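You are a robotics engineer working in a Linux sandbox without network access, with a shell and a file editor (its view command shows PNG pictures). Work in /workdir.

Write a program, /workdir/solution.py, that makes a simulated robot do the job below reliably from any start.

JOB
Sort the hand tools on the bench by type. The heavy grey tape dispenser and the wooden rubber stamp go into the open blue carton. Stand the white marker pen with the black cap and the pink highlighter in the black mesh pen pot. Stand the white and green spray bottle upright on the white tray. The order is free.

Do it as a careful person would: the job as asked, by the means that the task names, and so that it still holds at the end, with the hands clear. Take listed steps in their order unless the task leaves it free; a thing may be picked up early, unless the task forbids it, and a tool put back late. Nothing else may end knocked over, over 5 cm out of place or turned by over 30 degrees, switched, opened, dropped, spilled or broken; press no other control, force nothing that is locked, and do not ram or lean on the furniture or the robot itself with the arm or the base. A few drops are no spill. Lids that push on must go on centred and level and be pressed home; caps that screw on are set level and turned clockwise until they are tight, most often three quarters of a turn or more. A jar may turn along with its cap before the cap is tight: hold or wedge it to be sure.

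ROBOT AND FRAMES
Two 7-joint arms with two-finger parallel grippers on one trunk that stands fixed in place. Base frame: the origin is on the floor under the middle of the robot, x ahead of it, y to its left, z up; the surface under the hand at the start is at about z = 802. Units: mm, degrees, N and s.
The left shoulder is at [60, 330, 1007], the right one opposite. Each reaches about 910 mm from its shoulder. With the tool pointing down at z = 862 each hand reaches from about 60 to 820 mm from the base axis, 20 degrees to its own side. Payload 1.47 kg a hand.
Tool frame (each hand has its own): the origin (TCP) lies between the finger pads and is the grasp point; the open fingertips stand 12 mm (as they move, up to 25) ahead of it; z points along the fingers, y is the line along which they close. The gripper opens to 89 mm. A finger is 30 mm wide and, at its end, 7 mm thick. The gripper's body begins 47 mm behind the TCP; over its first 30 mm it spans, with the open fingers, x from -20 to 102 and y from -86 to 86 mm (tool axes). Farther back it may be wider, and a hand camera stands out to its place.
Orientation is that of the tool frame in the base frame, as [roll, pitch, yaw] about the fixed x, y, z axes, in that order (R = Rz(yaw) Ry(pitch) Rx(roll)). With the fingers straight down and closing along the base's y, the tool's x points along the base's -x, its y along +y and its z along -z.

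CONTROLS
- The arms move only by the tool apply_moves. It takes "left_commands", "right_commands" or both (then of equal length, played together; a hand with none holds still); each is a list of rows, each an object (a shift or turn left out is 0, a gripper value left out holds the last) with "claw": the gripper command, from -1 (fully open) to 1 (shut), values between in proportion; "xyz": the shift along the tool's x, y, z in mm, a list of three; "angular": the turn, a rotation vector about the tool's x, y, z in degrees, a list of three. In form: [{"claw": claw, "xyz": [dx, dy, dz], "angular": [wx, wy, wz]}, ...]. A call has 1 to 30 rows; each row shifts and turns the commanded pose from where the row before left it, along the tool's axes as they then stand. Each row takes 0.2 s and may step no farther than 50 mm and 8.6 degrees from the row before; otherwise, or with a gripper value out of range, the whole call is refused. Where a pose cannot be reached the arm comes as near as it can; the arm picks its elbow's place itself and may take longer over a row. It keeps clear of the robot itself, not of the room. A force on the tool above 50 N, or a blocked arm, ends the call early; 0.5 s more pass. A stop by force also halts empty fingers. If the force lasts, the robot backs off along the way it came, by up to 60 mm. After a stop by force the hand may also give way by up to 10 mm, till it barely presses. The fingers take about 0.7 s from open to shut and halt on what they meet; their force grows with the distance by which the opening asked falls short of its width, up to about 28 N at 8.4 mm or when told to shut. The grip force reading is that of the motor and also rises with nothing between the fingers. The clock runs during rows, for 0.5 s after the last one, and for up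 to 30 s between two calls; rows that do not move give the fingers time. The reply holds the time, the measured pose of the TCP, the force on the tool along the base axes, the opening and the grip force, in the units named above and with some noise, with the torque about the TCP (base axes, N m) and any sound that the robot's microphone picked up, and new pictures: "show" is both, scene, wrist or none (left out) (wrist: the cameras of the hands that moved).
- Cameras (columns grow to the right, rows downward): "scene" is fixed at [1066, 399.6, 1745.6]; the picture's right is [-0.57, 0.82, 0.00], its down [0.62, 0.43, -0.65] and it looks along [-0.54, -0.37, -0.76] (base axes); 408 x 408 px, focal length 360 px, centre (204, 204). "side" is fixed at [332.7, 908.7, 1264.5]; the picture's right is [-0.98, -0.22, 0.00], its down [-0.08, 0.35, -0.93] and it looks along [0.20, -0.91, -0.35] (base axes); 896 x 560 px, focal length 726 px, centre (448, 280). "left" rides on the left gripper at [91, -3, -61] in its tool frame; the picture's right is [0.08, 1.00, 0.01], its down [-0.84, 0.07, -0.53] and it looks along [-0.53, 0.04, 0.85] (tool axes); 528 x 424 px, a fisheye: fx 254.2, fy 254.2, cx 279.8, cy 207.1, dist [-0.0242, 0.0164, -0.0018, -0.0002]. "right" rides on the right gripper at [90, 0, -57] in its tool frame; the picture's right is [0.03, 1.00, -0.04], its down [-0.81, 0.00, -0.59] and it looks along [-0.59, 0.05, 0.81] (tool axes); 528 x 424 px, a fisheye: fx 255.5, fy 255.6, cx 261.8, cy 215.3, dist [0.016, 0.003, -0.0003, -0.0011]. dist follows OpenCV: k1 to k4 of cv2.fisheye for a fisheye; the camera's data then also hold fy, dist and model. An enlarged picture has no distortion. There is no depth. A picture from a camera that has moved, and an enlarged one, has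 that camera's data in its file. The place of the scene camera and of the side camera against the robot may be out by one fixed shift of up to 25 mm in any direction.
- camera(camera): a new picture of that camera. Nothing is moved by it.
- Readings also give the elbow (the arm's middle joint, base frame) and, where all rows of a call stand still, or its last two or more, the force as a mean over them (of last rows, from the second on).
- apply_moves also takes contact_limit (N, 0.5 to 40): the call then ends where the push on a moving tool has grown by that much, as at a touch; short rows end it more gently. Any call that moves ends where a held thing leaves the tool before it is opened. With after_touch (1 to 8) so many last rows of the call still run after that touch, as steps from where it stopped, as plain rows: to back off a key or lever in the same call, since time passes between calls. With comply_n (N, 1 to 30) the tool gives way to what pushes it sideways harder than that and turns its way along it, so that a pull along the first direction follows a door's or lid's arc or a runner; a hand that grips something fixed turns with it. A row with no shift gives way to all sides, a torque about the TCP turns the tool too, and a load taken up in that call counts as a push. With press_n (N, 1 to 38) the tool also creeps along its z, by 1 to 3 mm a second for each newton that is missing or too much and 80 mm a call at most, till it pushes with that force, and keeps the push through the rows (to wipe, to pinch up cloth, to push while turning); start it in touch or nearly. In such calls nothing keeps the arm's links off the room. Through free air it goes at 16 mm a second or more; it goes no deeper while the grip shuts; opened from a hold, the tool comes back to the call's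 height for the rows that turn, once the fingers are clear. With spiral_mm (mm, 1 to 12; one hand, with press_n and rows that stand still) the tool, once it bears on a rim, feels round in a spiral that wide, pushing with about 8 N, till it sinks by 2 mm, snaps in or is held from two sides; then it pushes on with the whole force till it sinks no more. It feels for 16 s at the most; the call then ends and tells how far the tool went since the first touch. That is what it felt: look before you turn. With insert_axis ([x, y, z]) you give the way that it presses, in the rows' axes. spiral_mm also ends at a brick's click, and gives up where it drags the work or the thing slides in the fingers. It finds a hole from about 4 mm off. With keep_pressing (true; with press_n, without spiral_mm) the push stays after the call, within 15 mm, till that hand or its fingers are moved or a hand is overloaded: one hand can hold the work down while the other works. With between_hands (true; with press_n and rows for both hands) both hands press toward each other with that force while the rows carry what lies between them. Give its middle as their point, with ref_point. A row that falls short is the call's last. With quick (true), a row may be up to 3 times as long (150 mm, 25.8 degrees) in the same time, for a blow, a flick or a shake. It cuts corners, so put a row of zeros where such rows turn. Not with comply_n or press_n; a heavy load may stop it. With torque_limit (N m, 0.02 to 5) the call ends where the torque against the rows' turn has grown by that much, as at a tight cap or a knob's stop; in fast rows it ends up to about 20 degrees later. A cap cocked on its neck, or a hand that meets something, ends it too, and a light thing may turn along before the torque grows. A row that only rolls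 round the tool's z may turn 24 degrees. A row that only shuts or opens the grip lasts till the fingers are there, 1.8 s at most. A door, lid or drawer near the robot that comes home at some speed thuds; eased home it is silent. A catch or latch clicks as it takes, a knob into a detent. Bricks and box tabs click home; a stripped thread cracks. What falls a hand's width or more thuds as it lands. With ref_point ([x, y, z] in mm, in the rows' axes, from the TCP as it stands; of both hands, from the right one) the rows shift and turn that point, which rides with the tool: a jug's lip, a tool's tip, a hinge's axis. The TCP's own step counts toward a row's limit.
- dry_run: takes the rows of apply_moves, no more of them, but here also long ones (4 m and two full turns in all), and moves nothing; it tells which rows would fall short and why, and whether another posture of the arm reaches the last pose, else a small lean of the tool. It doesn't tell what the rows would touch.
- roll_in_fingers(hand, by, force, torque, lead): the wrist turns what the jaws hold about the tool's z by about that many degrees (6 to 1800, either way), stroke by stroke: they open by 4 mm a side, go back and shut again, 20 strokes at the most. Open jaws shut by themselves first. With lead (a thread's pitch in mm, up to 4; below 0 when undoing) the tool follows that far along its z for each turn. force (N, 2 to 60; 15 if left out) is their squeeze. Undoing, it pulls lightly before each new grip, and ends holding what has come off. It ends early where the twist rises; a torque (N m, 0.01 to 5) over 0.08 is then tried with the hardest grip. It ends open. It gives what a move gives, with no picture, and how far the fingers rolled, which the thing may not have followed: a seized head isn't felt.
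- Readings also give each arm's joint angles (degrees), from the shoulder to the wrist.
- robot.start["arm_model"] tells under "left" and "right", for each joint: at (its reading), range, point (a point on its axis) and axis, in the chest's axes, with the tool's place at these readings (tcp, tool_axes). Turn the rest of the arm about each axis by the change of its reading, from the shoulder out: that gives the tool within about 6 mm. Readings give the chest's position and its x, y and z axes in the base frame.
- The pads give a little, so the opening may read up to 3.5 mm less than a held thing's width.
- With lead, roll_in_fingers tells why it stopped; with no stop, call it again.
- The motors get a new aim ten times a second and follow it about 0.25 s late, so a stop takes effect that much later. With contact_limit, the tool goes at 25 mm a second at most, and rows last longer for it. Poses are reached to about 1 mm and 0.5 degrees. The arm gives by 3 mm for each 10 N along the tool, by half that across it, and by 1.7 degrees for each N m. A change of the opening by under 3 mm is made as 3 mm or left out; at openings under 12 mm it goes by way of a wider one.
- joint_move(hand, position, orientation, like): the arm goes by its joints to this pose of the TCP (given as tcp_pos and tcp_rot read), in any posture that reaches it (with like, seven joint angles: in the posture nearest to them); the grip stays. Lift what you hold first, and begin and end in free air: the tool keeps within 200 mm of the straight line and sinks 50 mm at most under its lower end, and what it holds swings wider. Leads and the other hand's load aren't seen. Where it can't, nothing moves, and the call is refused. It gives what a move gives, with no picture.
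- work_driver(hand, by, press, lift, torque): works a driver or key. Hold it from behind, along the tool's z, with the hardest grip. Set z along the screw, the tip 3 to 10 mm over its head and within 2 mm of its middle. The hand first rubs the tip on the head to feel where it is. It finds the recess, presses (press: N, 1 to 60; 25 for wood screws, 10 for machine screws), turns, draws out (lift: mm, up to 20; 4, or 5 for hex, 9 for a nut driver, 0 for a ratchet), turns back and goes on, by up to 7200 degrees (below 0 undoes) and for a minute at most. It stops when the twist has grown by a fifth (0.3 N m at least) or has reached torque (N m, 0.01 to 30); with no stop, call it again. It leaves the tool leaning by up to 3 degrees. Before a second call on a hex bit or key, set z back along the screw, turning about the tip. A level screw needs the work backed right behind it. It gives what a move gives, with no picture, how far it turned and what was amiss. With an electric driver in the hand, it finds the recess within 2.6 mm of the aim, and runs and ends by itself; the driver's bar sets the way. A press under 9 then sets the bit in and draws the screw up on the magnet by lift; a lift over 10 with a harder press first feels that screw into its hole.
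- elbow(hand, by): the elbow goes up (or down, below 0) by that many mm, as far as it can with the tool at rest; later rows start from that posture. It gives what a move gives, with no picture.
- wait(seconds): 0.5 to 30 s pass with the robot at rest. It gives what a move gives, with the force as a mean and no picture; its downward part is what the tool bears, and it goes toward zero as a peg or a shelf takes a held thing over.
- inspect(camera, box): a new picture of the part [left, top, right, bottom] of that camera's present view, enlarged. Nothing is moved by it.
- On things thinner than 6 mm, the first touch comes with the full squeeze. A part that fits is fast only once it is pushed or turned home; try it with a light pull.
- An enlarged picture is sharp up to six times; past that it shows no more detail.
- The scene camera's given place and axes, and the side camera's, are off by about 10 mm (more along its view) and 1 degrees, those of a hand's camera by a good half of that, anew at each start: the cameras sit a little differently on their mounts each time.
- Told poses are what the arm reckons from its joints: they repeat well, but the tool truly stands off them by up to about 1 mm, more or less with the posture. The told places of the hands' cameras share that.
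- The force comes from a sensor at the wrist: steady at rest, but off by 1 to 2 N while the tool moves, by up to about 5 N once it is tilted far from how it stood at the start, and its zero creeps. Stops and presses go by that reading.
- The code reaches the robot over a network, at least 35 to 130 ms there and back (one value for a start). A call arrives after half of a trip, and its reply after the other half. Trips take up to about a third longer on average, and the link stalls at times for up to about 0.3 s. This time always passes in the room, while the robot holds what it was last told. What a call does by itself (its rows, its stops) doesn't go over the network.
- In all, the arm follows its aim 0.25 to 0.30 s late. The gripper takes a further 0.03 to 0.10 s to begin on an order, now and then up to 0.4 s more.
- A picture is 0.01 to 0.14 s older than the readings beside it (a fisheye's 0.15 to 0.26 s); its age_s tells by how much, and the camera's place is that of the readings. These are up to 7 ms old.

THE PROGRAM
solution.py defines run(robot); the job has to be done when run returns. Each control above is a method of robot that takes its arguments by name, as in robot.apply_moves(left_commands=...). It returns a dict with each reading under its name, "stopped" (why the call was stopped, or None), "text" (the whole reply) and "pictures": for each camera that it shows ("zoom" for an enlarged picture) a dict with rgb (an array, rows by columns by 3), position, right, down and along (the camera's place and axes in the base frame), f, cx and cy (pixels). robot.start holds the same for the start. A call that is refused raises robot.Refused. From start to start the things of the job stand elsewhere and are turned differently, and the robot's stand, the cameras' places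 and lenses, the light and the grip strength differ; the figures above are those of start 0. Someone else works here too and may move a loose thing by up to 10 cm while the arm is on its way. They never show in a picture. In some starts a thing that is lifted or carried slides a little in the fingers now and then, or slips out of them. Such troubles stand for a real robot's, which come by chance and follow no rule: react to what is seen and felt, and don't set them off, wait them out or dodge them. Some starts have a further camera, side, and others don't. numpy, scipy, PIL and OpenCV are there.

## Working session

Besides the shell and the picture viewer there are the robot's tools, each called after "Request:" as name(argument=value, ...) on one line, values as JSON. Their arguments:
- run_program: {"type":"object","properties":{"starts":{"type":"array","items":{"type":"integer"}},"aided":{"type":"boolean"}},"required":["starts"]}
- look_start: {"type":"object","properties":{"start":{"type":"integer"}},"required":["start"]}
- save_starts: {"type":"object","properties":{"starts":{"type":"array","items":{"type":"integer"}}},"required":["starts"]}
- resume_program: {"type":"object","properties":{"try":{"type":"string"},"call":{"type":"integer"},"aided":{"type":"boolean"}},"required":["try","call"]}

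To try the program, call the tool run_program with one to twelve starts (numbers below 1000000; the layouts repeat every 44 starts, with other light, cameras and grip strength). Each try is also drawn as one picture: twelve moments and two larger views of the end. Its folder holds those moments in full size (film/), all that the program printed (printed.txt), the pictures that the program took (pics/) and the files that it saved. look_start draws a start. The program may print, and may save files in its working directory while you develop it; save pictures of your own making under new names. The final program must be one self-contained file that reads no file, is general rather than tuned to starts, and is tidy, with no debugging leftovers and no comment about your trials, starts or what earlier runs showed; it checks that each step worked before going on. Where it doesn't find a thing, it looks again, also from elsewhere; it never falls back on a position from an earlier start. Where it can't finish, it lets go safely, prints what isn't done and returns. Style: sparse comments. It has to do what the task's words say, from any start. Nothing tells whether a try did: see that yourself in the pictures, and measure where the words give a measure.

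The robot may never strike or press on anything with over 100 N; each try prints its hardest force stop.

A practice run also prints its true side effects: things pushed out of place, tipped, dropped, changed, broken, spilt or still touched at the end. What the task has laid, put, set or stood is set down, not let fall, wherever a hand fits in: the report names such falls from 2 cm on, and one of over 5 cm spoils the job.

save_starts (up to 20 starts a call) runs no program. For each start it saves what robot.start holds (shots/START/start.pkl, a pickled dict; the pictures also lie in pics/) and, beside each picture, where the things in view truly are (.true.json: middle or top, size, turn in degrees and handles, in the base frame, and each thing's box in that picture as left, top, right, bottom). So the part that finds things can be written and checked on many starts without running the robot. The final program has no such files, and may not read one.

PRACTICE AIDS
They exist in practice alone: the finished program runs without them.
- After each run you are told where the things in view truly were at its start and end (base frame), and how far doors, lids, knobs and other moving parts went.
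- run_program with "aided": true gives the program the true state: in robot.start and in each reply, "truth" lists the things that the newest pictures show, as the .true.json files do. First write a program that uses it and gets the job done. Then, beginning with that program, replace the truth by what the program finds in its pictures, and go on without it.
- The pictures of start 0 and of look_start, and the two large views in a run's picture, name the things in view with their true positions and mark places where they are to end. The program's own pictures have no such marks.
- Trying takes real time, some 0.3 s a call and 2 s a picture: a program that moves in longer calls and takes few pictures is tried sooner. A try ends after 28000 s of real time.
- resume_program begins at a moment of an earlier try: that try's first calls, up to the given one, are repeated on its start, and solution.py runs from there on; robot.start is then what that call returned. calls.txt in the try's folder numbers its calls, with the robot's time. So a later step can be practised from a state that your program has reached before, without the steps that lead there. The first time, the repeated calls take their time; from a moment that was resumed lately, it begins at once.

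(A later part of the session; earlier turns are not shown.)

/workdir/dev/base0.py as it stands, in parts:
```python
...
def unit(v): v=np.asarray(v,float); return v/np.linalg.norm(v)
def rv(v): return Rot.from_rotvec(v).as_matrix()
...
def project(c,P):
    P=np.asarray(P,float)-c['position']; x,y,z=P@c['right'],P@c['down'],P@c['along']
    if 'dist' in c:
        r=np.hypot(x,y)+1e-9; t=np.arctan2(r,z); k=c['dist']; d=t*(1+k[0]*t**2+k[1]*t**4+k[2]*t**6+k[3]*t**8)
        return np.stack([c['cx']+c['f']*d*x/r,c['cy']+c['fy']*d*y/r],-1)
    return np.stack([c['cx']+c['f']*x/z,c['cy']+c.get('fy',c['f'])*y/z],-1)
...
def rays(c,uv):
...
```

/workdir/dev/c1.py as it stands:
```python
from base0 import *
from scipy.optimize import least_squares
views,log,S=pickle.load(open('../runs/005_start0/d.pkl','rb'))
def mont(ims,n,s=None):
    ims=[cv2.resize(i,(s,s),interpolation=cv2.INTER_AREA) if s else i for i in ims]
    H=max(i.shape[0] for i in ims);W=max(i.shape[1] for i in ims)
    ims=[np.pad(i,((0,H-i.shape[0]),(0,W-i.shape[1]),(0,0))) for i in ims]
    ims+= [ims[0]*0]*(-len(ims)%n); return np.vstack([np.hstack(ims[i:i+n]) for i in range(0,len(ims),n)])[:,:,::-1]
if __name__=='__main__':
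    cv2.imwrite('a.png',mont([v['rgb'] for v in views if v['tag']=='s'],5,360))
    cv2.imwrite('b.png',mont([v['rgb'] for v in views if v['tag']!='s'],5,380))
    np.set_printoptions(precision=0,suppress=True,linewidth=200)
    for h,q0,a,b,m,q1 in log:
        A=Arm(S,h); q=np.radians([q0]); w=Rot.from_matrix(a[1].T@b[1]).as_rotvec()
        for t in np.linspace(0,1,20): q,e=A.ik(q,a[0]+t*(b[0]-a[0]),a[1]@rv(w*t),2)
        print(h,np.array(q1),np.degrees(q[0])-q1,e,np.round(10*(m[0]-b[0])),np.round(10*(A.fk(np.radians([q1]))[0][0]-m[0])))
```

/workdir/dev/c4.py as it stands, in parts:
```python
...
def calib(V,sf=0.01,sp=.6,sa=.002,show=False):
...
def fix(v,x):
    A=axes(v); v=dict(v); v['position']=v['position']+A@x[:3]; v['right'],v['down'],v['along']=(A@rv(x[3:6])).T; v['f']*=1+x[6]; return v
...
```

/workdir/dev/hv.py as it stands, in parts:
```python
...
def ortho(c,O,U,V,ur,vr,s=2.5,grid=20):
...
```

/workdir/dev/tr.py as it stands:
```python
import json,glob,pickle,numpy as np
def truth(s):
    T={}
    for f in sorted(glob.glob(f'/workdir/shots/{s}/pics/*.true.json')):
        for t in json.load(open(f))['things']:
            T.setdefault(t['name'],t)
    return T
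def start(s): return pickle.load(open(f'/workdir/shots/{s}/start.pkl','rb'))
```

Request:
run_program(starts=[10,33,9,25,24,14], aided=true)

```text
start 10: the program ran to its end; ended at 30 s after 28 calls; force stops 0; side effects: none; picture: runs/006_start10/film.png
truly, at the start (base frame, mm): tape dispenser middle [417.0, 383.0, 840.0], turned 144.0 degrees; display carton middle [713.0, 306.0, 859.0], turned -17.0 degrees; rubber stamp middle [441.0, -207.0, 843.0], turned -70.0 degrees; spray bottle middle [544.0, -78.0, 939.0], turned -77.0 degrees; weighing tray top [830.0, -184.0, 807.0], turned 2.0 degrees; marker pen middle [441.0, -85.0, 813.0], turned -124.0 degrees; pen pot middle [543.0, 154.0, 853.0], turned 177.0 degrees; highlighter middle [680.0, -11.0, 813.0], turned 2.0 degrees; spray bottle trigger middle [535.0, -42.0, 1029.0], turned to -0.0 degrees (shut 0.0, open 20.0)
truly, at the end (base frame, mm): tape dispenser middle [417.0, 383.0, 840.0], turned 144.0 degrees; display carton middle [713.0, 306.0, 859.0], turned -17.0 degrees; rubber stamp middle [441.0, -207.0, 843.0], turned -70.0 degrees; spray bottle middle [544.0, -78.0, 939.0], turned -77.0 degrees; weighing tray top [830.0, -184.0, 807.0], turned 2.0 degrees; marker pen middle [441.0, -85.0, 813.0], turned -124.0 degrees; pen pot middle [543.0, 154.0, 853.0], turned 177.0 degrees; highlighter middle [680.0, -11.0, 813.0], turned 2.0 degrees
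truly, parts that move: spray bottle trigger turns from 0 (shut) to 20 (open) degrees: -0 at the start, -0 to -0 on the way, -0 at the end
left t 3.2 aim None at [300.1, 230.3, 1290.0] [-180.0, 0.0, 180.0] q [59.4, -26.8, -19.3, 83.1, -10.1, 121.9, -143.3] F [0.2, 0.0, -0.3] [0.01, 0.02, 0.0] w 88.8 0.0
right t 7.0 aim None at [300.5, -228.9, 1290.0] [-180.0, 0.0, 179.9] q [52.2, -25.7, -15.7, 83.2, -7.9, 121.3, -146.2] F [0.2, 0.1, -0.1] [-0.01, 0.02, 0.0] w 88.8 0.0
left t 13.7 aim None at [399.6, 150.2, 1301.2] [179.7, -52.1, -29.8] q [16.4, -46.8, 5.2, 124.4, 13.4, 50.9, -11.5] F [-0.6, -0.1, -0.1] [-0.01, -0.07, 0.05] w 88.8 0.2
left t 15.8 aim None at [429.4, 300.2, 1330.2] [-178.8, -75.0, -11.0] q [6.2, -57.7, -1.7, 141.4, 10.7, 21.7, -12.8] F [-0.7, 0.1, -0.5] [-0.03, -0.1, 0.02] w 88.8 0.1
left t 18.2 aim None at [360.1, 399.8, 1299.8] [179.9, -41.8, 14.9] q [-14.5, -52.0, 1.0, 119.1, 0.0, 71.0, 1.3] F [-0.3, 0.1, -0.2] [-0.02, -0.07, 0.0] w 88.8 0.0
right t 25.0 aim None at [399.9, -150.2, 1300.0] [-179.9, -52.0, 29.8] q [12.0, -47.1, 7.5, 124.3, 17.3, 51.6, -14.5] F [0.1, 0.3, -0.7] [-0.01, -0.04, -0.04] w 88.8 0.0
right t 27.1 aim None at [430.7, -299.8, 1331.0] [179.7, -74.9, 10.2] q [3.6, -57.2, 0.1, 140.8, 16.3, 22.4, -16.8] F [-0.3, 0.4, 0.0] [-0.05, 0.0, -0.08] w 88.8 0.1
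right t 29.5 aim None at [360.1, -400.2, 1299.5] [-179.9, -41.9, -15.0] q [-18.3, -52.2, 2.3, 119.4, 2.9, 70.9, -1.1] F [-0.6, 0.0, 0.2] [0.0, -0.02, 0.01] w 88.8 0.0
573 is not a number from 0 to 560

start 33: the program ran to its end; ended at 27 s after 28 calls; force stops 0; side effects: none; picture: runs/006_start33/film.png
truly, at the start (base frame, mm): tape dispenser middle [226.0, 592.0, 834.0], turned -148.0 degrees; display carton middle [521.0, 790.0, 853.0], turned 53.0 degrees; rubber stamp middle [274.0, 338.0, 837.0], turned -60.0 degrees; spray bottle middle [482.0, 270.0, 933.0], turned -44.0 degrees; weighing tray top [957.0, 345.0, 801.0], turned -144.0 degrees; marker pen middle [393.0, 202.0, 807.0], turned -28.0 degrees; pen pot middle [716.0, 563.0, 847.0], turned 115.0 degrees; highlighter middle [497.0, 523.0, 807.0], turned -176.0 degrees; spray bottle trigger middle [456.0, 296.0, 1023.0], turned to -0.0 degrees (shut 0.0, open 20.0); bench basket pull handle middle [133.0, 952.0, 1024.0], turned to -0.0 degrees (shut 0.0, open 140.0); bench basket front handle middle [213.0, 1014.0, 1160.0], turned to -0.0 degrees (shut 0.0, open 92.0)
truly, at the end (base frame, mm): tape dispenser middle [226.0, 592.0, 834.0], turned -148.0 degrees; display carton middle [521.0, 790.0, 853.0], turned 53.0 degrees; rubber stamp middle [274.0, 338.0, 837.0], turned -60.0 degrees; spray bottle middle [482.0, 270.0, 933.0], turned -44.0 degrees; weighing tray top [957.0, 345.0, 801.0], turned -144.0 degrees; marker pen middle [393.0, 202.0, 807.0], turned -28.0 degrees; pen pot middle [716.0, 563.0, 847.0], turned 115.0 degrees; highlighter middle [497.0, 523.0, 807.0], turned -176.0 degrees; spray bottle trigger middle [456.0, 296.0, 1023.0],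 turned to -0.0 degrees (shut 0.0, open 20.0)
truly, parts that move: spray bottle trigger turns from 0 (shut) to 20 (open) degrees: -0 at the start, -0 to -0 on the way, -0 at the end; bench basket pull handle turns from 0 (shut) to 140 (open) degrees: -0 at the start, -0 to -0 on the way, -0 at the end; bench basket front handle turns from 0 (shut) to 92 (open) degrees: -0 at the start, -0 to -0 on the way, -0 at the end
left t 5.5 aim None at [299.5, 229.7, 1289.5] [-180.0, 0.0, 180.0] q [-84.5, -49.3, 30.5, 78.1, 37.3, 140.7, 147.1] F [0.0, 0.1, 0.1] [-0.01, 0.0, 0.0] w 88.8 0.0
right t 10.5 aim None at [300.2, -229.9, 1290.7] [180.0, 0.0, -179.8] q [32.3, -24.1, -5.3, 83.2, -2.5, 120.8, -154.0] F [0.0, 0.1, 0.2] [-0.02, 0.0, -0.01] w 88.8 0.0
left t 13.6 aim None at [320.1, 277.2, 1289.4] [180.0, -0.1, -122.8] q [-120.1, -57.7, 22.1, 73.2, 48.1, 154.8, 174.6] F [0.1, 0.0, 0.5] [0.0, 0.01, 0.0] w 88.8 0.0
left t 14.6 aim None at [320.1, 277.1, 1289.3] [180.0, -0.1, -122.8] q [-120.1, -57.7, 22.1, 73.2, 48.1, 154.8, 174.6] F [0.2, -0.2, 0.3] [0.02, 0.02, 0.0] w 88.8 0.1
left t 15.4 aim None at [320.1, 277.2, 1289.3] [180.0, -0.1, -122.8] q [-120.1, -57.7, 22.1, 73.2, 48.1, 154.8, 174.6] F [0.0, 0.0, 0.3] [-0.01, 0.0, 0.0] w 88.8 0.0
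right t 22.2 aim None at [400.1, -150.4, 1299.9] [-179.7, -51.8, 29.8] q [-3.8, -49.0, 14.6, 123.0, 31.4, 56.6, -24.8] F [-0.1, 0.8, 0.5] [-0.14, 0.05, -0.07] w 88.8 0.1
right t 24.3 aim None at [430.1, -299.7, 1329.2] [179.7, -75.1, 10.1] q [-7.8, -57.7, 6.9, 139.8, 35.8, 26.1, -30.8] F [-0.3, 0.8, 0.2] [-0.06, 0.05, -0.1] w 88.8 0.0
right t 26.6 aim None at [359.9, -400.8, 1301.1] [-179.7, -41.8, -15.0] q [-32.2, -52.7, 6.9, 118.5, 13.7, 72.9, -10.3] F [-0.2, 0.3, 0.2] [-0.05, 0.01, -0.01] w 88.8 0.1
416 is not a number from 0 to 408

start 9: the program ran to its end; ended at 29 s after 28 calls; force stops 0; side effects: none; picture: runs/006_start9/film.png
truly, at the start (base frame, mm): tape dispenser middle [528.0, 402.0, 842.0], turned 147.0 degrees; display carton middle [668.0, 230.0, 861.0], turned -82.0 degrees; rubber stamp middle [359.0, 85.0, 845.0], turned 15.0 degrees; spray bottle middle [507.0, -289.0, 941.0], turned -141.0 degrees; weighing tray top [924.0, -189.0, 809.0], turned -150.0 degrees; marker pen middle [455.0, -30.0, 815.0], turned 65.0 degrees; pen pot middle [861.0, 79.0, 855.0], turned -71.0 degrees; highlighter middle [616.0, -97.0, 815.0], turned -90.0 degrees; spray bottle trigger middle [536.0, -266.0, 1031.0], turned to -0.0 degrees (shut 0.0, open 20.0)
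truly, at the end (base frame, mm): tape dispenser middle [528.0, 402.0, 842.0], turned 147.0 degrees; display carton middle [668.0, 230.0, 861.0], turned -82.0 degrees; rubber stamp middle [359.0, 85.0, 845.0], turned 15.0 degrees; spray bottle middle [507.0, -289.0, 941.0], turned -141.0 degrees; weighing tray top [924.0, -189.0, 809.0], turned -150.0 degrees; marker pen middle [455.0, -30.0, 815.0], turned 65.0 degrees; pen pot middle [861.0, 79.0, 855.0], turned -71.0 degrees; highlighter middle [616.0, -97.0, 815.0], turned -90.0 degrees; spray bottle trigger middle [536.0, -266.0, 1031.0], turned to -0.0 degrees (shut 0.0, open 20.0)
truly, parts that move: spray bottle trigger turns from 0 (shut) to 20 (open) degrees: -0 at the start, -0 to -0 on the way, -0 at the end
left t 3.2 aim None at [300.5, 229.6, 1290.6] [-180.0, 0.0, -180.0] q [63.7, -27.3, -21.3, 82.8, -11.3, 122.3, -141.5] F [0.0, 0.2, 0.1] [-0.04, 0.0, 0.0] w 88.9 0.0
right t 6.8 aim None at [299.9, -229.9, 1290.3] [180.0, 0.0, 180.0] q [30.5, -24.1, -4.3, 83.4, -2.1, 120.7, -154.5] F [0.1, -0.2, -0.3] [0.03, 0.01, 0.01] w 88.9 0.1
left t 13.5 aim None at [399.3, 149.6, 1299.5] [-180.0, -52.2, -30.0] q [19.7, -46.9, 3.7, 125.0, 10.1, 50.0, -9.2] F [0.1, 0.0, -0.2] [-0.02, 0.02, -0.01] w 88.9 0.1
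left t 15.5 aim None at [430.4, 299.9, 1330.8] [-178.4, -74.9, -11.5] q [8.4, -57.5, -3.2, 141.3, 6.4, 21.5, -9.8] F [0.0, -0.1, -0.2] [-0.01, 0.01, 0.01] w 88.9 0.0
left t 17.8 aim None at [359.5, 400.2, 1300.4] [179.6, -41.8, 15.4] q [-11.5, -52.0, -0.1, 119.0, -2.3, 71.2, 3.5] F [0.2, -0.2, 0.1] [0.01, 0.05, 0.05] w 88.9 0.1
right t 24.4 aim None at [399.8, -149.8, 1299.4] [-179.9, -51.9, 29.9] q [-6.2, -49.6, 15.6, 123.0, 33.4, 57.4, -26.2] F [0.5, 1.0, 1.2] [-0.16, 0.17, -0.06] w 88.9 0.0
right t 26.5 aim None at [430.3, -300.2, 1330.2] [179.8, -74.7, 10.1] q [-10.9, -57.7, 8.2, 138.8, 39.6, 28.3, -33.6] F [-0.1, 2.0, 1.9] [-0.13, 0.26, -0.28] w 88.9 0.0
right t 28.7 aim None at [360.2, -399.9, 1299.1] [-179.9, -42.4, -14.8] q [-33.9, -53.6, 7.5, 119.4, 15.2, 72.2, -11.6] F [-0.3, 1.3, 0.9] [-0.12, 0.06, -0.11] w 88.9 0.0
570 is not a number from 0 to 560
-3 is not a number from 0 to 408

start 25: the program ran to its end; ended at 30 s after 20 calls; force stops 0; side effects: none; picture: runs/006_start25/film.png
truly, at the start (base frame, mm): tape dispenser middle [472.0, 330.0, 844.0], turned -84.0 degrees; display carton middle [663.0, 307.0, 863.0], turned -84.0 degrees; rubber stamp middle [445.0, 41.0, 847.0], turned 109.0 degrees; spray bottle middle [485.0, -264.0, 943.0], turned -31.0 degrees; weighing tray top [998.0, -234.0, 811.0], turned 11.0 degrees; marker pen middle [516.0, 67.0, 817.0], turned -75.0 degrees; pen pot middle [711.0, 55.0, 857.0], turned 46.0 degrees; highlighter middle [745.0, -231.0, 816.0], turned 77.0 degrees; spray bottle trigger middle [453.0, -246.0, 1033.0], turned to -0.0 degrees (shut 0.0, open 20.0)
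truly, at the end (base frame, mm): tape dispenser middle [472.0, 330.0, 844.0], turned -84.0 degrees; display carton middle [663.0, 307.0, 863.0], turned -84.0 degrees; rubber stamp middle [445.0, 41.0, 847.0], turned 109.0 degrees; spray bottle middle [485.0, -264.0, 943.0], turned -31.0 degrees; weighing tray top [998.0, -234.0, 811.0], turned 11.0 degrees; marker pen middle [516.0, 67.0, 817.0], turned -75.0 degrees; pen pot middle [711.0, 55.0, 857.0], turned 46.0 degrees; highlighter middle [745.0, -231.0, 816.0], turned 77.0 degrees; spray bottle trigger middle [453.0, -246.0, 1033.0], turned to -0.0 degrees (shut 0.0, open 20.0)
truly, parts that move: spray bottle trigger turns from 0 (shut) to 20 (open) degrees: -0 at the start, -0 to -0 on the way, -0 at the end
left t 3.4 aim None at [300.2, 229.9, 1290.5] [179.9, -0.2, 179.9] q [52.0, -25.5, -15.8, 82.9, -7.9, 121.6, -146.5] F [0.0, 0.0, -0.2] [-0.01, 0.0, 0.0] w 88.8 0.1
right t 7.3 aim None at [300.7, -229.6, 1290.4] [180.0, 0.0, 180.0] q [48.7, -25.2, -14.0, 83.0, -7.0, 121.3, -147.6] F [0.1, 0.3, 0.1] [-0.04, 0.01, 0.0] w 88.8 0.0
left t 14.0 aim None at [399.1, 150.2, 1299.7] [-180.0, -51.8, -30.0] q [10.4, -47.2, 8.3, 124.1, 18.8, 52.3, -15.6] F [0.2, 0.6, -0.1] [-0.08, 0.02, -0.07] w 88.8 0.0
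left t 16.1 aim None at [430.0, 299.9, 1330.2] [-179.2, -75.3, -10.9] q [2.8, -57.5, 0.6, 141.2, 18.5, 22.1, -18.7] F [0.1, 0.5, -0.2] [-0.06, 0.0, -0.08] w 88.8 0.1
left t 18.4 aim None at [359.7, 400.3, 1300.5] [179.6, -42.0, 15.2] q [-19.8, -52.3, 2.7, 119.2, 4.2, 71.1, -2.1] F [0.2, 0.5, 0.2] [-0.08, 0.04, -0.05] w 88.8 0.0
right t 25.1 aim None at [400.0, -150.1, 1300.3] [179.6, -51.9, 30.3] q [9.3, -47.3, 8.8, 124.0, 19.6, 52.3, -16.5] F [-1.2, 2.3, 2.0] [-0.34, 0.1, -0.31] w 88.8 0.0
right t 27.2 aim None at [429.7, -300.1, 1329.7] [-179.2, -75.2, 9.0] q [1.8, -57.6, 1.3, 141.3, 19.8, 22.3, -19.1] F [-2.1, 3.1, 2.8] [-0.18, 0.33, -0.48] w 88.8 0.0
right t 29.5 aim None at [359.5, -400.2, 1300.4] [-180.0, -41.9, -15.0] q [-20.7, -52.3, 3.2, 119.1, 4.6, 71.3, -2.6] F [-1.3, 0.6, 0.8] [-0.03, -0.05, -0.01] w 88.8 0.0

start 24: the program ran to its end; ended at 30 s after 20 calls; force stops 0; side effects: none; picture: runs/006_start24/film.png
truly, at the start (base frame, mm): tape dispenser middle [346.0, 71.0, 831.0], turned 91.0 degrees; display carton middle [584.0, 273.0, 850.0], turned 0.0 degrees; rubber stamp middle [455.0, 49.0, 834.0], turned 126.0 degrees; spray bottle middle [480.0, -536.0, 930.0], turned -96.0 degrees; weighing tray top [792.0, -276.0, 798.0], turned -4.0 degrees; marker pen middle [525.0, -87.0, 805.0], turned 33.0 degrees; pen pot middle [683.0, 48.0, 844.0], turned 100.0 degrees; highlighter middle [558.0, -273.0, 804.0], turned 143.0 degrees; spray bottle trigger middle [484.0, -500.0, 1021.0], turned to -0.0 degrees (shut 0.0, open 20.0)
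truly, at the end (base frame, mm): tape dispenser middle [346.0, 71.0, 831.0], turned 91.0 degrees; display carton middle [584.0, 273.0, 850.0], turned 0.0 degrees; rubber stamp middle [455.0, 49.0, 834.0], turned 126.0 degrees; spray bottle middle [480.0, -536.0, 930.0], turned -96.0 degrees; weighing tray top [792.0, -276.0, 798.0], turned -4.0 degrees; marker pen middle [525.0, -87.0, 805.0], turned 33.0 degrees; pen pot middle [683.0, 48.0, 844.0], turned 100.0 degrees; highlighter middle [558.0, -273.0, 804.0], turned 143.0 degrees; spray bottle trigger middle [484.0, -500.0, 1021.0], turned to -0.0 degrees (shut 0.0, open 20.0); bench basket pull handle middle [586.0, 641.0, 1021.0], turned to -0.0 degrees (shut 0.0, open 140.0); bench basket front handle middle [687.0, 646.0, 1157.0], turned to -0.0 degrees (shut 0.0, open 92.0)
truly, parts that move: spray bottle trigger turns from 0 (shut) to 20 (open) degrees: -0 at the start, -0 to -0 on the way, -0 at the end; bench basket pull handle turns from 0 (shut) to 140 (open) degrees: -0 at the start, -0 to -0 on the way, -0 at the end; bench basket front handle turns from 0 (shut) to 92 (open) degrees: -0 at the start, -0 to -0 on the way, -0 at the end
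left t 3.6 aim None at [300.0, 229.9, 1290.0] [180.0, 0.0, 180.0] q [58.4, -26.6, -18.8, 83.2, -9.8, 121.8, -143.7] F [0.1, 0.0, 0.1] [0.0, 0.01, 0.0] w 88.8 0.0
right t 7.2 aim None at [299.9, -229.7, 1290.7] [-179.9, 0.2, 179.9] q [62.5, -27.2, -20.5, 82.9, -11.2, 122.2, -141.8] F [0.1, 0.2, -0.2] [-0.02, 0.01, 0.0] w 88.8 0.1
left t 13.9 aim None at [399.6, 150.5, 1299.7] [-179.7, -52.1, -30.3] q [16.3, -46.9, 5.4, 124.7, 13.2, 50.7, -11.7] F [-0.1, 0.2, 0.2] [0.0, 0.02, -0.02] w 88.8 0.0
left t 16.0 aim None at [430.3, 299.9, 1330.0] [178.9, -75.0, -9.0] q [6.6, -57.5, -2.0, 141.3, 11.0, 21.7, -12.8] F [-0.1, -0.1, 0.1] [0.0, -0.01, 0.02] w 88.8 0.1
left t 18.3 aim None at [359.7, 399.9, 1300.6] [-179.7, -41.8, 14.7] q [-14.6, -52.0, 1.1, 118.9, -0.2, 71.2, 1.3] F [-0.2, -0.4, 0.0] [0.04, -0.03, 0.04] w 88.8 0.1
right t 25.0 aim None at [400.8, -150.2, 1299.5] [-180.0, -51.7, 29.8] q [18.8, -46.4, 4.1, 124.4, 10.8, 50.7, -9.7] F [-1.8, 1.4, -1.4] [-0.09, -0.3, -0.21] w 88.8 0.1
right t 27.1 aim None at [430.0, -300.0, 1329.8] [-179.6, -75.1, 9.9] q [8.4, -57.7, -3.3, 141.6, 7.8, 21.4, -10.7] F [-1.2, 2.1, -1.3] [-0.08, -0.21, -0.3] w 88.8 0.0
right t 29.4 aim None at [359.7, -399.1, 1300.0] [-179.8, -42.0, -15.1] q [-12.4, -52.2, 0.4, 119.4, -1.7, 70.9, 3.0] F [-0.3, 1.0, 0.2] [-0.12, -0.01, -0.06] w 88.8 0.0

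start 14: the program ran to its end; ended at 24 s after 20 calls; force stops 0; side effects: none; picture: runs/006_start14/film.png
truly, at the start (base frame, mm): tape dispenser middle [598.0, 337.0, 831.0], turned 168.0 degrees; display carton middle [821.0, 179.0, 850.0], turned -10.0 degrees; rubber stamp middle [535.0, 19.0, 834.0], turned -62.0 degrees; spray bottle middle [456.0, -530.0, 930.0], turned 71.0 degrees; weighing tray top [828.0, -332.0, 798.0], turned 81.0 degrees; marker pen middle [447.0, -201.0, 804.0], turned 129.0 degrees; pen pot middle [830.0, -79.0, 844.0], turned 137.0 degrees; highlighter middle [596.0, -81.0, 804.0], turned -21.0 degrees; bench basket pull handle middle [769.0, 612.0, 1021.0], turned to -0.0 degrees (shut 0.0, open 140.0); spray bottle trigger middle [444.0, -565.0, 1020.0], turned to -0.0 degrees (shut 0.0, open 20.0)
truly, at the end (base frame, mm): tape dispenser middle [598.0, 337.0, 831.0], turned 168.0 degrees; display carton middle [821.0, 179.0, 850.0], turned -10.0 degrees; rubber stamp middle [535.0, 19.0, 834.0], turned -62.0 degrees; spray bottle middle [456.0, -530.0, 930.0], turned 71.0 degrees; weighing tray top [828.0, -332.0, 798.0], turned 81.0 degrees; marker pen middle [447.0, -201.0, 804.0], turned 129.0 degrees; pen pot middle [830.0, -79.0, 844.0], turned 137.0 degrees; highlighter middle [596.0, -81.0, 804.0], turned -21.0 degrees; spray bottle trigger middle [444.0, -565.0, 1020.0], turned to -0.0 degrees (shut 0.0, open 20.0)
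truly, parts that move: bench basket pull handle turns from 0 (shut) to 140 (open) degrees: -0 at the start, -0 to -0 on the way, -0 at the end; spray bottle trigger turns from 0 (shut) to 20 (open) degrees: -0 at the start, -0 to -0 on the way, -0 at the end
left t 4.9 aim None at [300.1, 230.5, 1290.5] [180.0, 0.0, 180.0] q [-49.3, -35.2, 31.3, 81.5, 22.2, 127.4, 171.1] F [-0.1, 0.1, 0.1] [-0.02, -0.01, 0.0] w 88.9 0.0
right t 8.5 aim None at [299.9, -230.4, 1289.3] [-180.0, 0.1, 179.9] q [63.6, -27.6, -21.1, 83.3, -11.4, 122.1, -141.4] F [-0.3, -0.4, 0.0] [0.06, -0.04, 0.0] w 88.9 0.0
left t 11.5 aim None at [320.6, 277.2, 1290.8] [-179.9, 0.1, -123.1] q [-119.3, -57.2, 22.4, 73.0, 48.1, 154.3, 175.3] F [-0.2, 0.0, 0.0] [0.0, -0.03, 0.0] w 88.9 0.0
left t 12.3 aim None at [320.6, 277.2, 1290.7] [-179.9, 0.1, -123.1] q [-119.3, -57.2, 22.4, 73.0, 48.1, 154.3, 175.3] F [-0.2, 0.0, -0.1] [-0.01, -0.03, 0.0] w 88.9 0.1
left t 13.1 aim None at [320.6, 277.1, 1290.7] [-179.9, 0.1, -123.1] q [-119.3, -57.2, 22.4, 73.0, 48.1, 154.3, 175.3] F [-0.2, -0.1, 0.0] [0.01, -0.02, 0.0] w 88.9 0.1
right t 19.6 aim None at [399.6, -150.1, 1301.4] [-179.8, -52.4, 29.7] q [19.2, -46.8, 3.9, 124.7, 10.6, 50.0, -9.4] F [-0.2, 0.3, -0.1] [-0.07, -0.1, -0.02] w 88.9 0.0
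right t 21.6 aim None at [430.7, -300.4, 1330.2] [179.1, -74.9, 10.8] q [8.2, -57.5, -3.2, 141.3, 7.0, 21.6, -10.2] F [0.0, 0.9, -0.6] [-0.07, -0.15, -0.09] w 88.9 0.1
right t 23.8 aim None at [360.1, -399.7, 1300.3] [179.9, -42.0, -14.8] q [-11.9, -52.1, 0.2, 119.2, -2.1, 70.9, 3.1] F [0.4, -0.2, -0.3] [-0.02, 0.0, 0.03] w 88.9 0.0
```

```bash
cd /workdir/dev; cat > c5.py <<'E'
from c4 import *; from hv import ortho
ims=[]
for s in (10,9,25,24):
    V,T,S=pickle.load(open(f'../runs/006_start{s}/d.pkl','rb')); W=V[:8]
    calib(W,sp=.4,sa=.001); y=calib(W,sf=1e-5,sp=.4,sa=.001); pickle.dump([fix(v,x) for v,x in zip(W,y)],open(f'w{s}.pkl','wb'))
for s,cam in ((10,'side'),(33,'side'),(33,'scene'),(9,'side'),(9,'scene'),(10,'scene')):
    V,T,S=pickle.load(open(f'../runs/006_start{s}/d.pkl','rb'))
    for v in V:
        if v['hand']==cam and v['tag']=='spray bottle':
            t=T[v['tag']]; R=rv([0,0,np.radians(t['yaw'])]); print(s,cam,R.T@unit(v['position']-t['centre']))
from tr import *
best=[]
for s in range(60):
    t=truth(s)['spray bottle']; v=start(s)['pictures']['side']; R=rv([0,0,np.radians(t['yaw'])]); d=v['position']-t['centre']; u=R.T@unit(d)
    t=truth(s)['rubber stamp']; R=rv([0,0,np.radians(t['yaw'])]); d2=v['position']-t['centre']; u2=R.T@unit(d2)
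    if abs(u[0])<.25 or abs(u[1])<.15: print(s,u,round(v['f']/np.linalg.norm(d),2),u2)
E
python3 c5.py
```

```text
428 355 0.17946544166635386
[[-0.63 -3.04  3.12 -0.29  0.07 -0.18  0.32  1.11  1.14  1.62  0.07  0.08  0.09  0.24]
 [-2.02 -0.68 -1.04  0.45  0.05  0.24  0.03  1.08  1.14  1.84  0.08  0.09  0.1   0.29]]
428 356 0.1793517687339003
[[-0.28 -3.05  4.71 -0.28  0.05 -0.17  0.    1.07  1.11  1.34  0.07  0.08  0.09  0.  ]
 [-2.16 -0.58 -1.06  0.46  0.06  0.24 -0.    1.06  1.11  1.39  0.08  0.09  0.1   0.  ]]
912 632 0.2742029615708227
[[-2.59  2.58 -1.84  0.1  -0.38 -0.59  0.21  0.34  0.52  0.84  0.05  0.04  0.07  0.17]
 [-1.55  2.4   0.12 -0.   -0.08 -0.64 -0.07  0.39  0.63  1.02  0.05  0.04  0.07  0.19]]
912 629 0.2757345960917029
[[-2.67  2.27 -1.4   0.06 -0.37 -0.59  0.    0.33  0.52  0.8   0.05  0.04  0.07  0.  ]
 [-1.62  2.5  -0.64  0.01 -0.07 -0.65 -0.    0.38  0.62  0.85  0.05  0.04  0.06  0.  ]]
510 380 0.2566677184197291
[[-7.31 -1.15 -3.47  0.24 -0.19 -0.25  0.07  0.43  0.76  1.43  0.06  0.04  0.07  0.23]
 [-5.02  3.   -0.89 -0.18 -0.55 -0.1   0.78  0.43  0.61  1.66  0.05  0.05  0.08  0.26]]
510 377 0.2539806298725202
[[-7.29 -1.58 -3.37  0.22 -0.19 -0.27  0.    0.44  0.82  1.17  0.06  0.04  0.08  0.  ]
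 [-5.09  1.2   2.8  -0.3  -0.56 -0.12  0.    0.5   0.89  1.21  0.07  0.05  0.08  0.  ]]
683 521 0.2354451362833752
[[ -1.11  -5.13   5.09   0.05  -0.22  -0.97   0.45   0.81   0.85   1.     0.06   0.06   0.07   0.21]
 [  1.04   1.01 -10.18  -0.04   0.39  -0.09   0.21   0.49   0.72   1.27   0.05   0.05   0.07   0.22]]
683 522 0.23513859835580767
[[-1.35 -4.51  7.89  0.09 -0.19 -0.94  0.    0.88  0.79  1.12  0.06  0.07  0.07  0.  ]
 [ 0.56  1.29 -8.69 -0.03  0.43 -0.09  0.    0.42  0.63  1.13  0.05  0.04  0.07  0.  ]]
10 side [-0.96 -0.1   0.26]
33 side [ 0.73 -0.52  0.43]
33 scene [-0.71  0.26  0.65]
9 scene [-0.64 -0.57  0.51]
10 scene [0.65 0.36 0.67]
1 [ 0.18 -0.95  0.25] 0.48 [-0.81  0.44  0.39]
3 [-0.97 -0.08  0.24] 0.61 [ 0.91 -0.01  0.41]
4 [ 0.96 -0.    0.29] 0.45 [-0.68 -0.58  0.44]
6 [0.22 0.95 0.21] 0.47 [ 0.67 -0.63  0.4 ]
10 [-0.96 -0.1   0.26] 0.67 [-0.94  0.12  0.31]
12 [-0.98 -0.08  0.16] 0.45 [-0.79 -0.54  0.28]
13 [ 0.13 -0.95  0.28] 1.02 [-0.82 -0.46  0.33]
18 [-0.09  0.8   0.6 ] 1.07 [0.57 0.68 0.47]
19 [-0.96  0.01  0.27] 0.52 [0.71 0.51 0.48]
22 [ 0.04 -0.98  0.22] 0.61 [0.17 0.93 0.32]
23 [-0.24  0.92  0.31] 0.5 [0.72 0.45 0.53]
24 [ 0.75 -0.01  0.66] 1.24 [-0.71  0.55  0.43]
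28 [-0.11  0.91  0.39] 0.75 [-0.82 -0.33  0.47]
31 [0.79 0.14 0.59] 0.79 [-0.1   0.85  0.52]
32 [-0.94  0.12  0.32] 0.56 [-0.84 -0.04  0.54]
38 [-0.94 -0.14  0.31] 0.52 [ 0.27 -0.77  0.58]
40 [-0.01  0.94  0.34] 0.39 [0.87 0.15 0.46]
42 [ 0.76 -0.04  0.64] 1.37 [-0.5  -0.73  0.47]
45 [-0.12 -0.96  0.27] 0.57 [-0.52  0.73  0.44]
47 [-0.95 -0.12  0.28] 0.61 [0.89 0.03 0.46]
51 [-0.93  0.12  0.34] 1.06 [ 0.11 -0.94  0.33]
53 [0.89 0.03 0.46] 0.94 [-0.58 -0.68  0.45]
54 [-0.94 -0.1   0.33] 0.65 [-0.92  0.12  0.38]
56 [-0.98 -0.01  0.19] 0.57 [-0.79 -0.49  0.37]
57 [-0.98  0.01  0.2 ] 0.56 [-0.09  0.94  0.33]
```

```bash
cd /workdir/dev; cat > c6.py <<'E'
from c4 import *; from hv import ortho; from tr import *
def o(v,t,plane,off,ur,vr,s,g=10,sh=(0,0)):
    c=np.array(t.get('centre',t.get('top'))); c[2]=t['foot_top_z'][0]+sh[1]; R=rv([0,0,np.radians(t['yaw'])])
    if plane=='xz': return ortho(v,c+off*R[:,1]+sh[0]*R[:,0],R[:,0],-R[:,2],ur,vr,s,g)
    if plane=='yz': return ortho(v,c+off*R[:,0]+sh[0]*R[:,1],R[:,1],-R[:,2],ur,vr,s,g)
V,T,S=pickle.load(open(f'../runs/006_start10/d.pkl','rb')); g=lambda n:[v for v in V if v['hand']=='side' and v['tag']==n][0]
ims=[o(start(13)['pictures']['side'],truth(13)['spray bottle'],'xz',0,(-80,80),(-300,30),3),o(g('spray bottle'),T['spray bottle'],'yz',0,(-60,60),(-300,30),3),o(g('rubber stamp'),T['rubber stamp'],'yz',0,(-40,40),(-100,10),9)]
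cv2.imwrite('a.png',np.hstack(ims)[:,:,::-1])
W=pickle.load(open('w25.pkl','rb'))+pickle.load(open('w9.pkl','rb'))
cv2.imwrite('b.png',mont([W[i]['rgb'] for i in (2,3,6,11,12,14)],3))
E
python3 c6.py
```

```text
(no output)
```

View /workdir/dev/a.png

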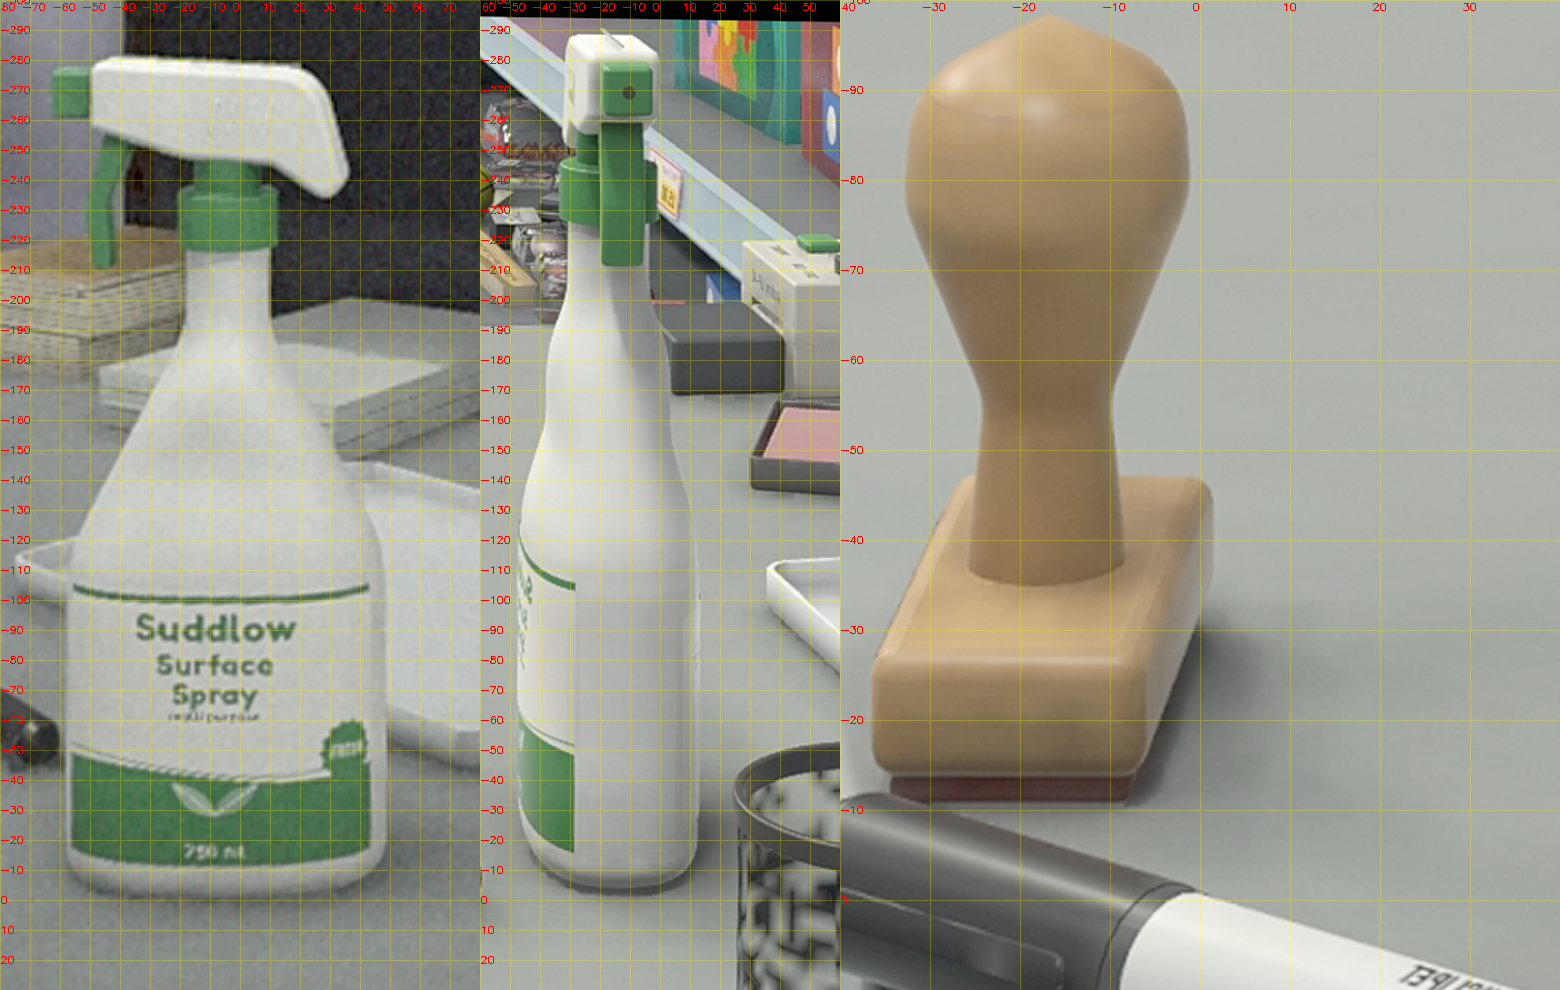

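View /workdir/dev/b.png

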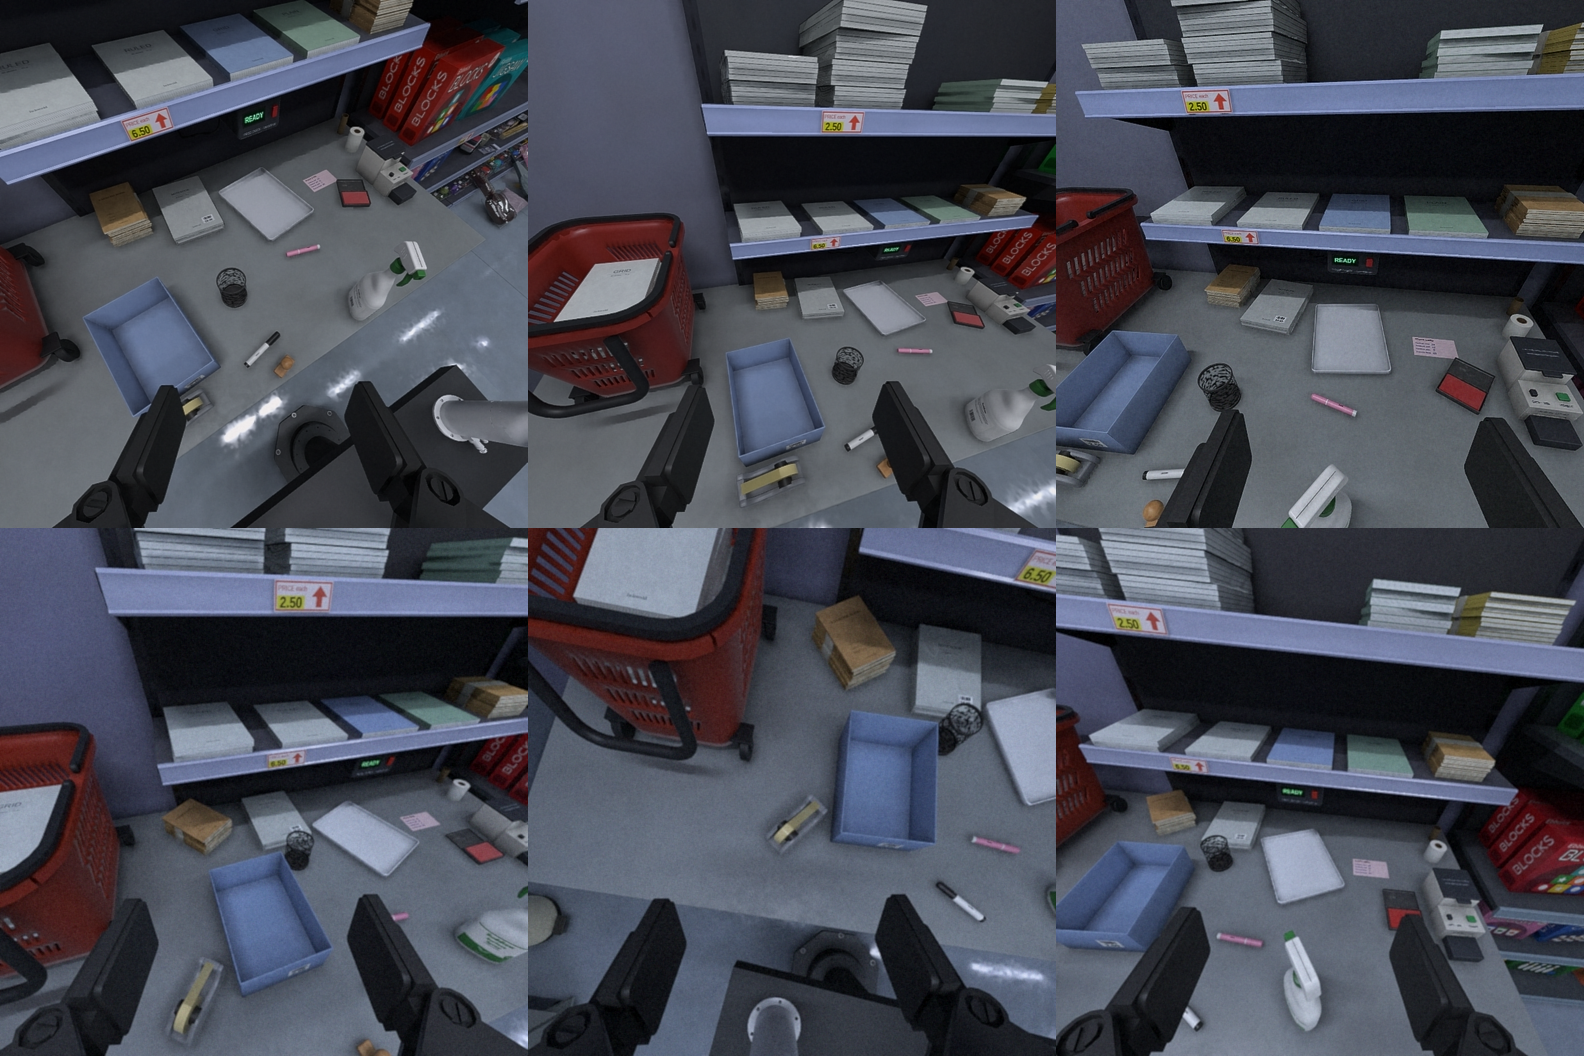

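```bash
cd /workdir/dev; cat > c7.py <<'E'
from c4 import *; from hv import ortho; from tr import *
def tri(W,obs):
    A=0;b=0
    for i,uv in obs.items():
        d=rays(W[i],uv); M=np.eye(3)-np.outer(d,d); A=A+M; b=b+M@W[i]['position']
    return np.linalg.solve(A,b)
W=pickle.load(open('w25.pkl','rb'))
for n,o in dict(l65={2:(147,124),3:(297,243),6:(184,238)},l25={3:(315,122),6:(150,101)},corner={2:(9,184),3:(204,259),6:(88,236)},corner2={3:(181,135),6:(31,116)},ready={2:(254,119),3:(365,250),6:(290,261)},readylow={2:(258,135),6:(296,275)},rend={2:(424,38),3:(505,224)}).items(): print(n,tri(W,o)-[0,0,808])
for s in range(44):
    t=truth(s).get('bench basket pull handle')
    if t: print(s,t['centre'],t['axis'],t['pivot'],t.get('handles'))
ims=[]
for s,z in((25,808),(9,806),(10,804),(24,795)):
    W=pickle.load(open(f'w{s}.pkl','rb')); u=np.arange(1100,-900,-2.2); v=np.arange(1400,200,-2.2)
    P=np.stack(np.broadcast_arrays(v[:,None],u[None],z),-1); L=[]
    for c in W:
        m=project(c,P).astype('f4'); im=c['rgb'].astype('f4'); im[330:,:200]=np.nan; im[330:,330:]=np.nan
        L.append(cv2.remap(im,m[...,0]-.5,m[...,1]-.5,cv2.INTER_LINEAR,borderValue=[np.nan]*3))
    im=np.nan_to_num(np.nanmedian(L,0)*1.3).clip(0,255).astype('u1')
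    for y in range(-800,1100,200):
        for x in range(400,1400,200): p=(int((1100-y)/2.2),int((1400-x)/2.2)); cv2.circle(im,p,1,(255,255,0),-1); (x==400 or y==1000) and cv2.putText(im,f'{x},{y}',p,0,.35,(255,255,0))
    ims.append(im)
cv2.imwrite('a.png',mont(ims,2))
E
python3 -W ignore c7.py
```

```text
l65 [999.74  72.45 318.54]
l25 [998.46  70.53 599.99]
corner [978.3  360.83 305.37]
corner2 [986.71 359.66 579.23]
ready [1031.99 -209.64  254.28]
readylow [1046.26 -227.3   203.58]
rend [1066.46 -859.84  300.63]
14 [769.0, 612.0, 1021.0] [0.12, 0.99, 0.0] [789.0, 610.0, 1128.0] [[760.0, 613.0, 970.0]]
33 [133.0, 952.0, 1024.0] [-0.62, 0.79, 0.0] [149.0, 964.0, 1131.0] [[125.0, 946.0, 973.0]]
```

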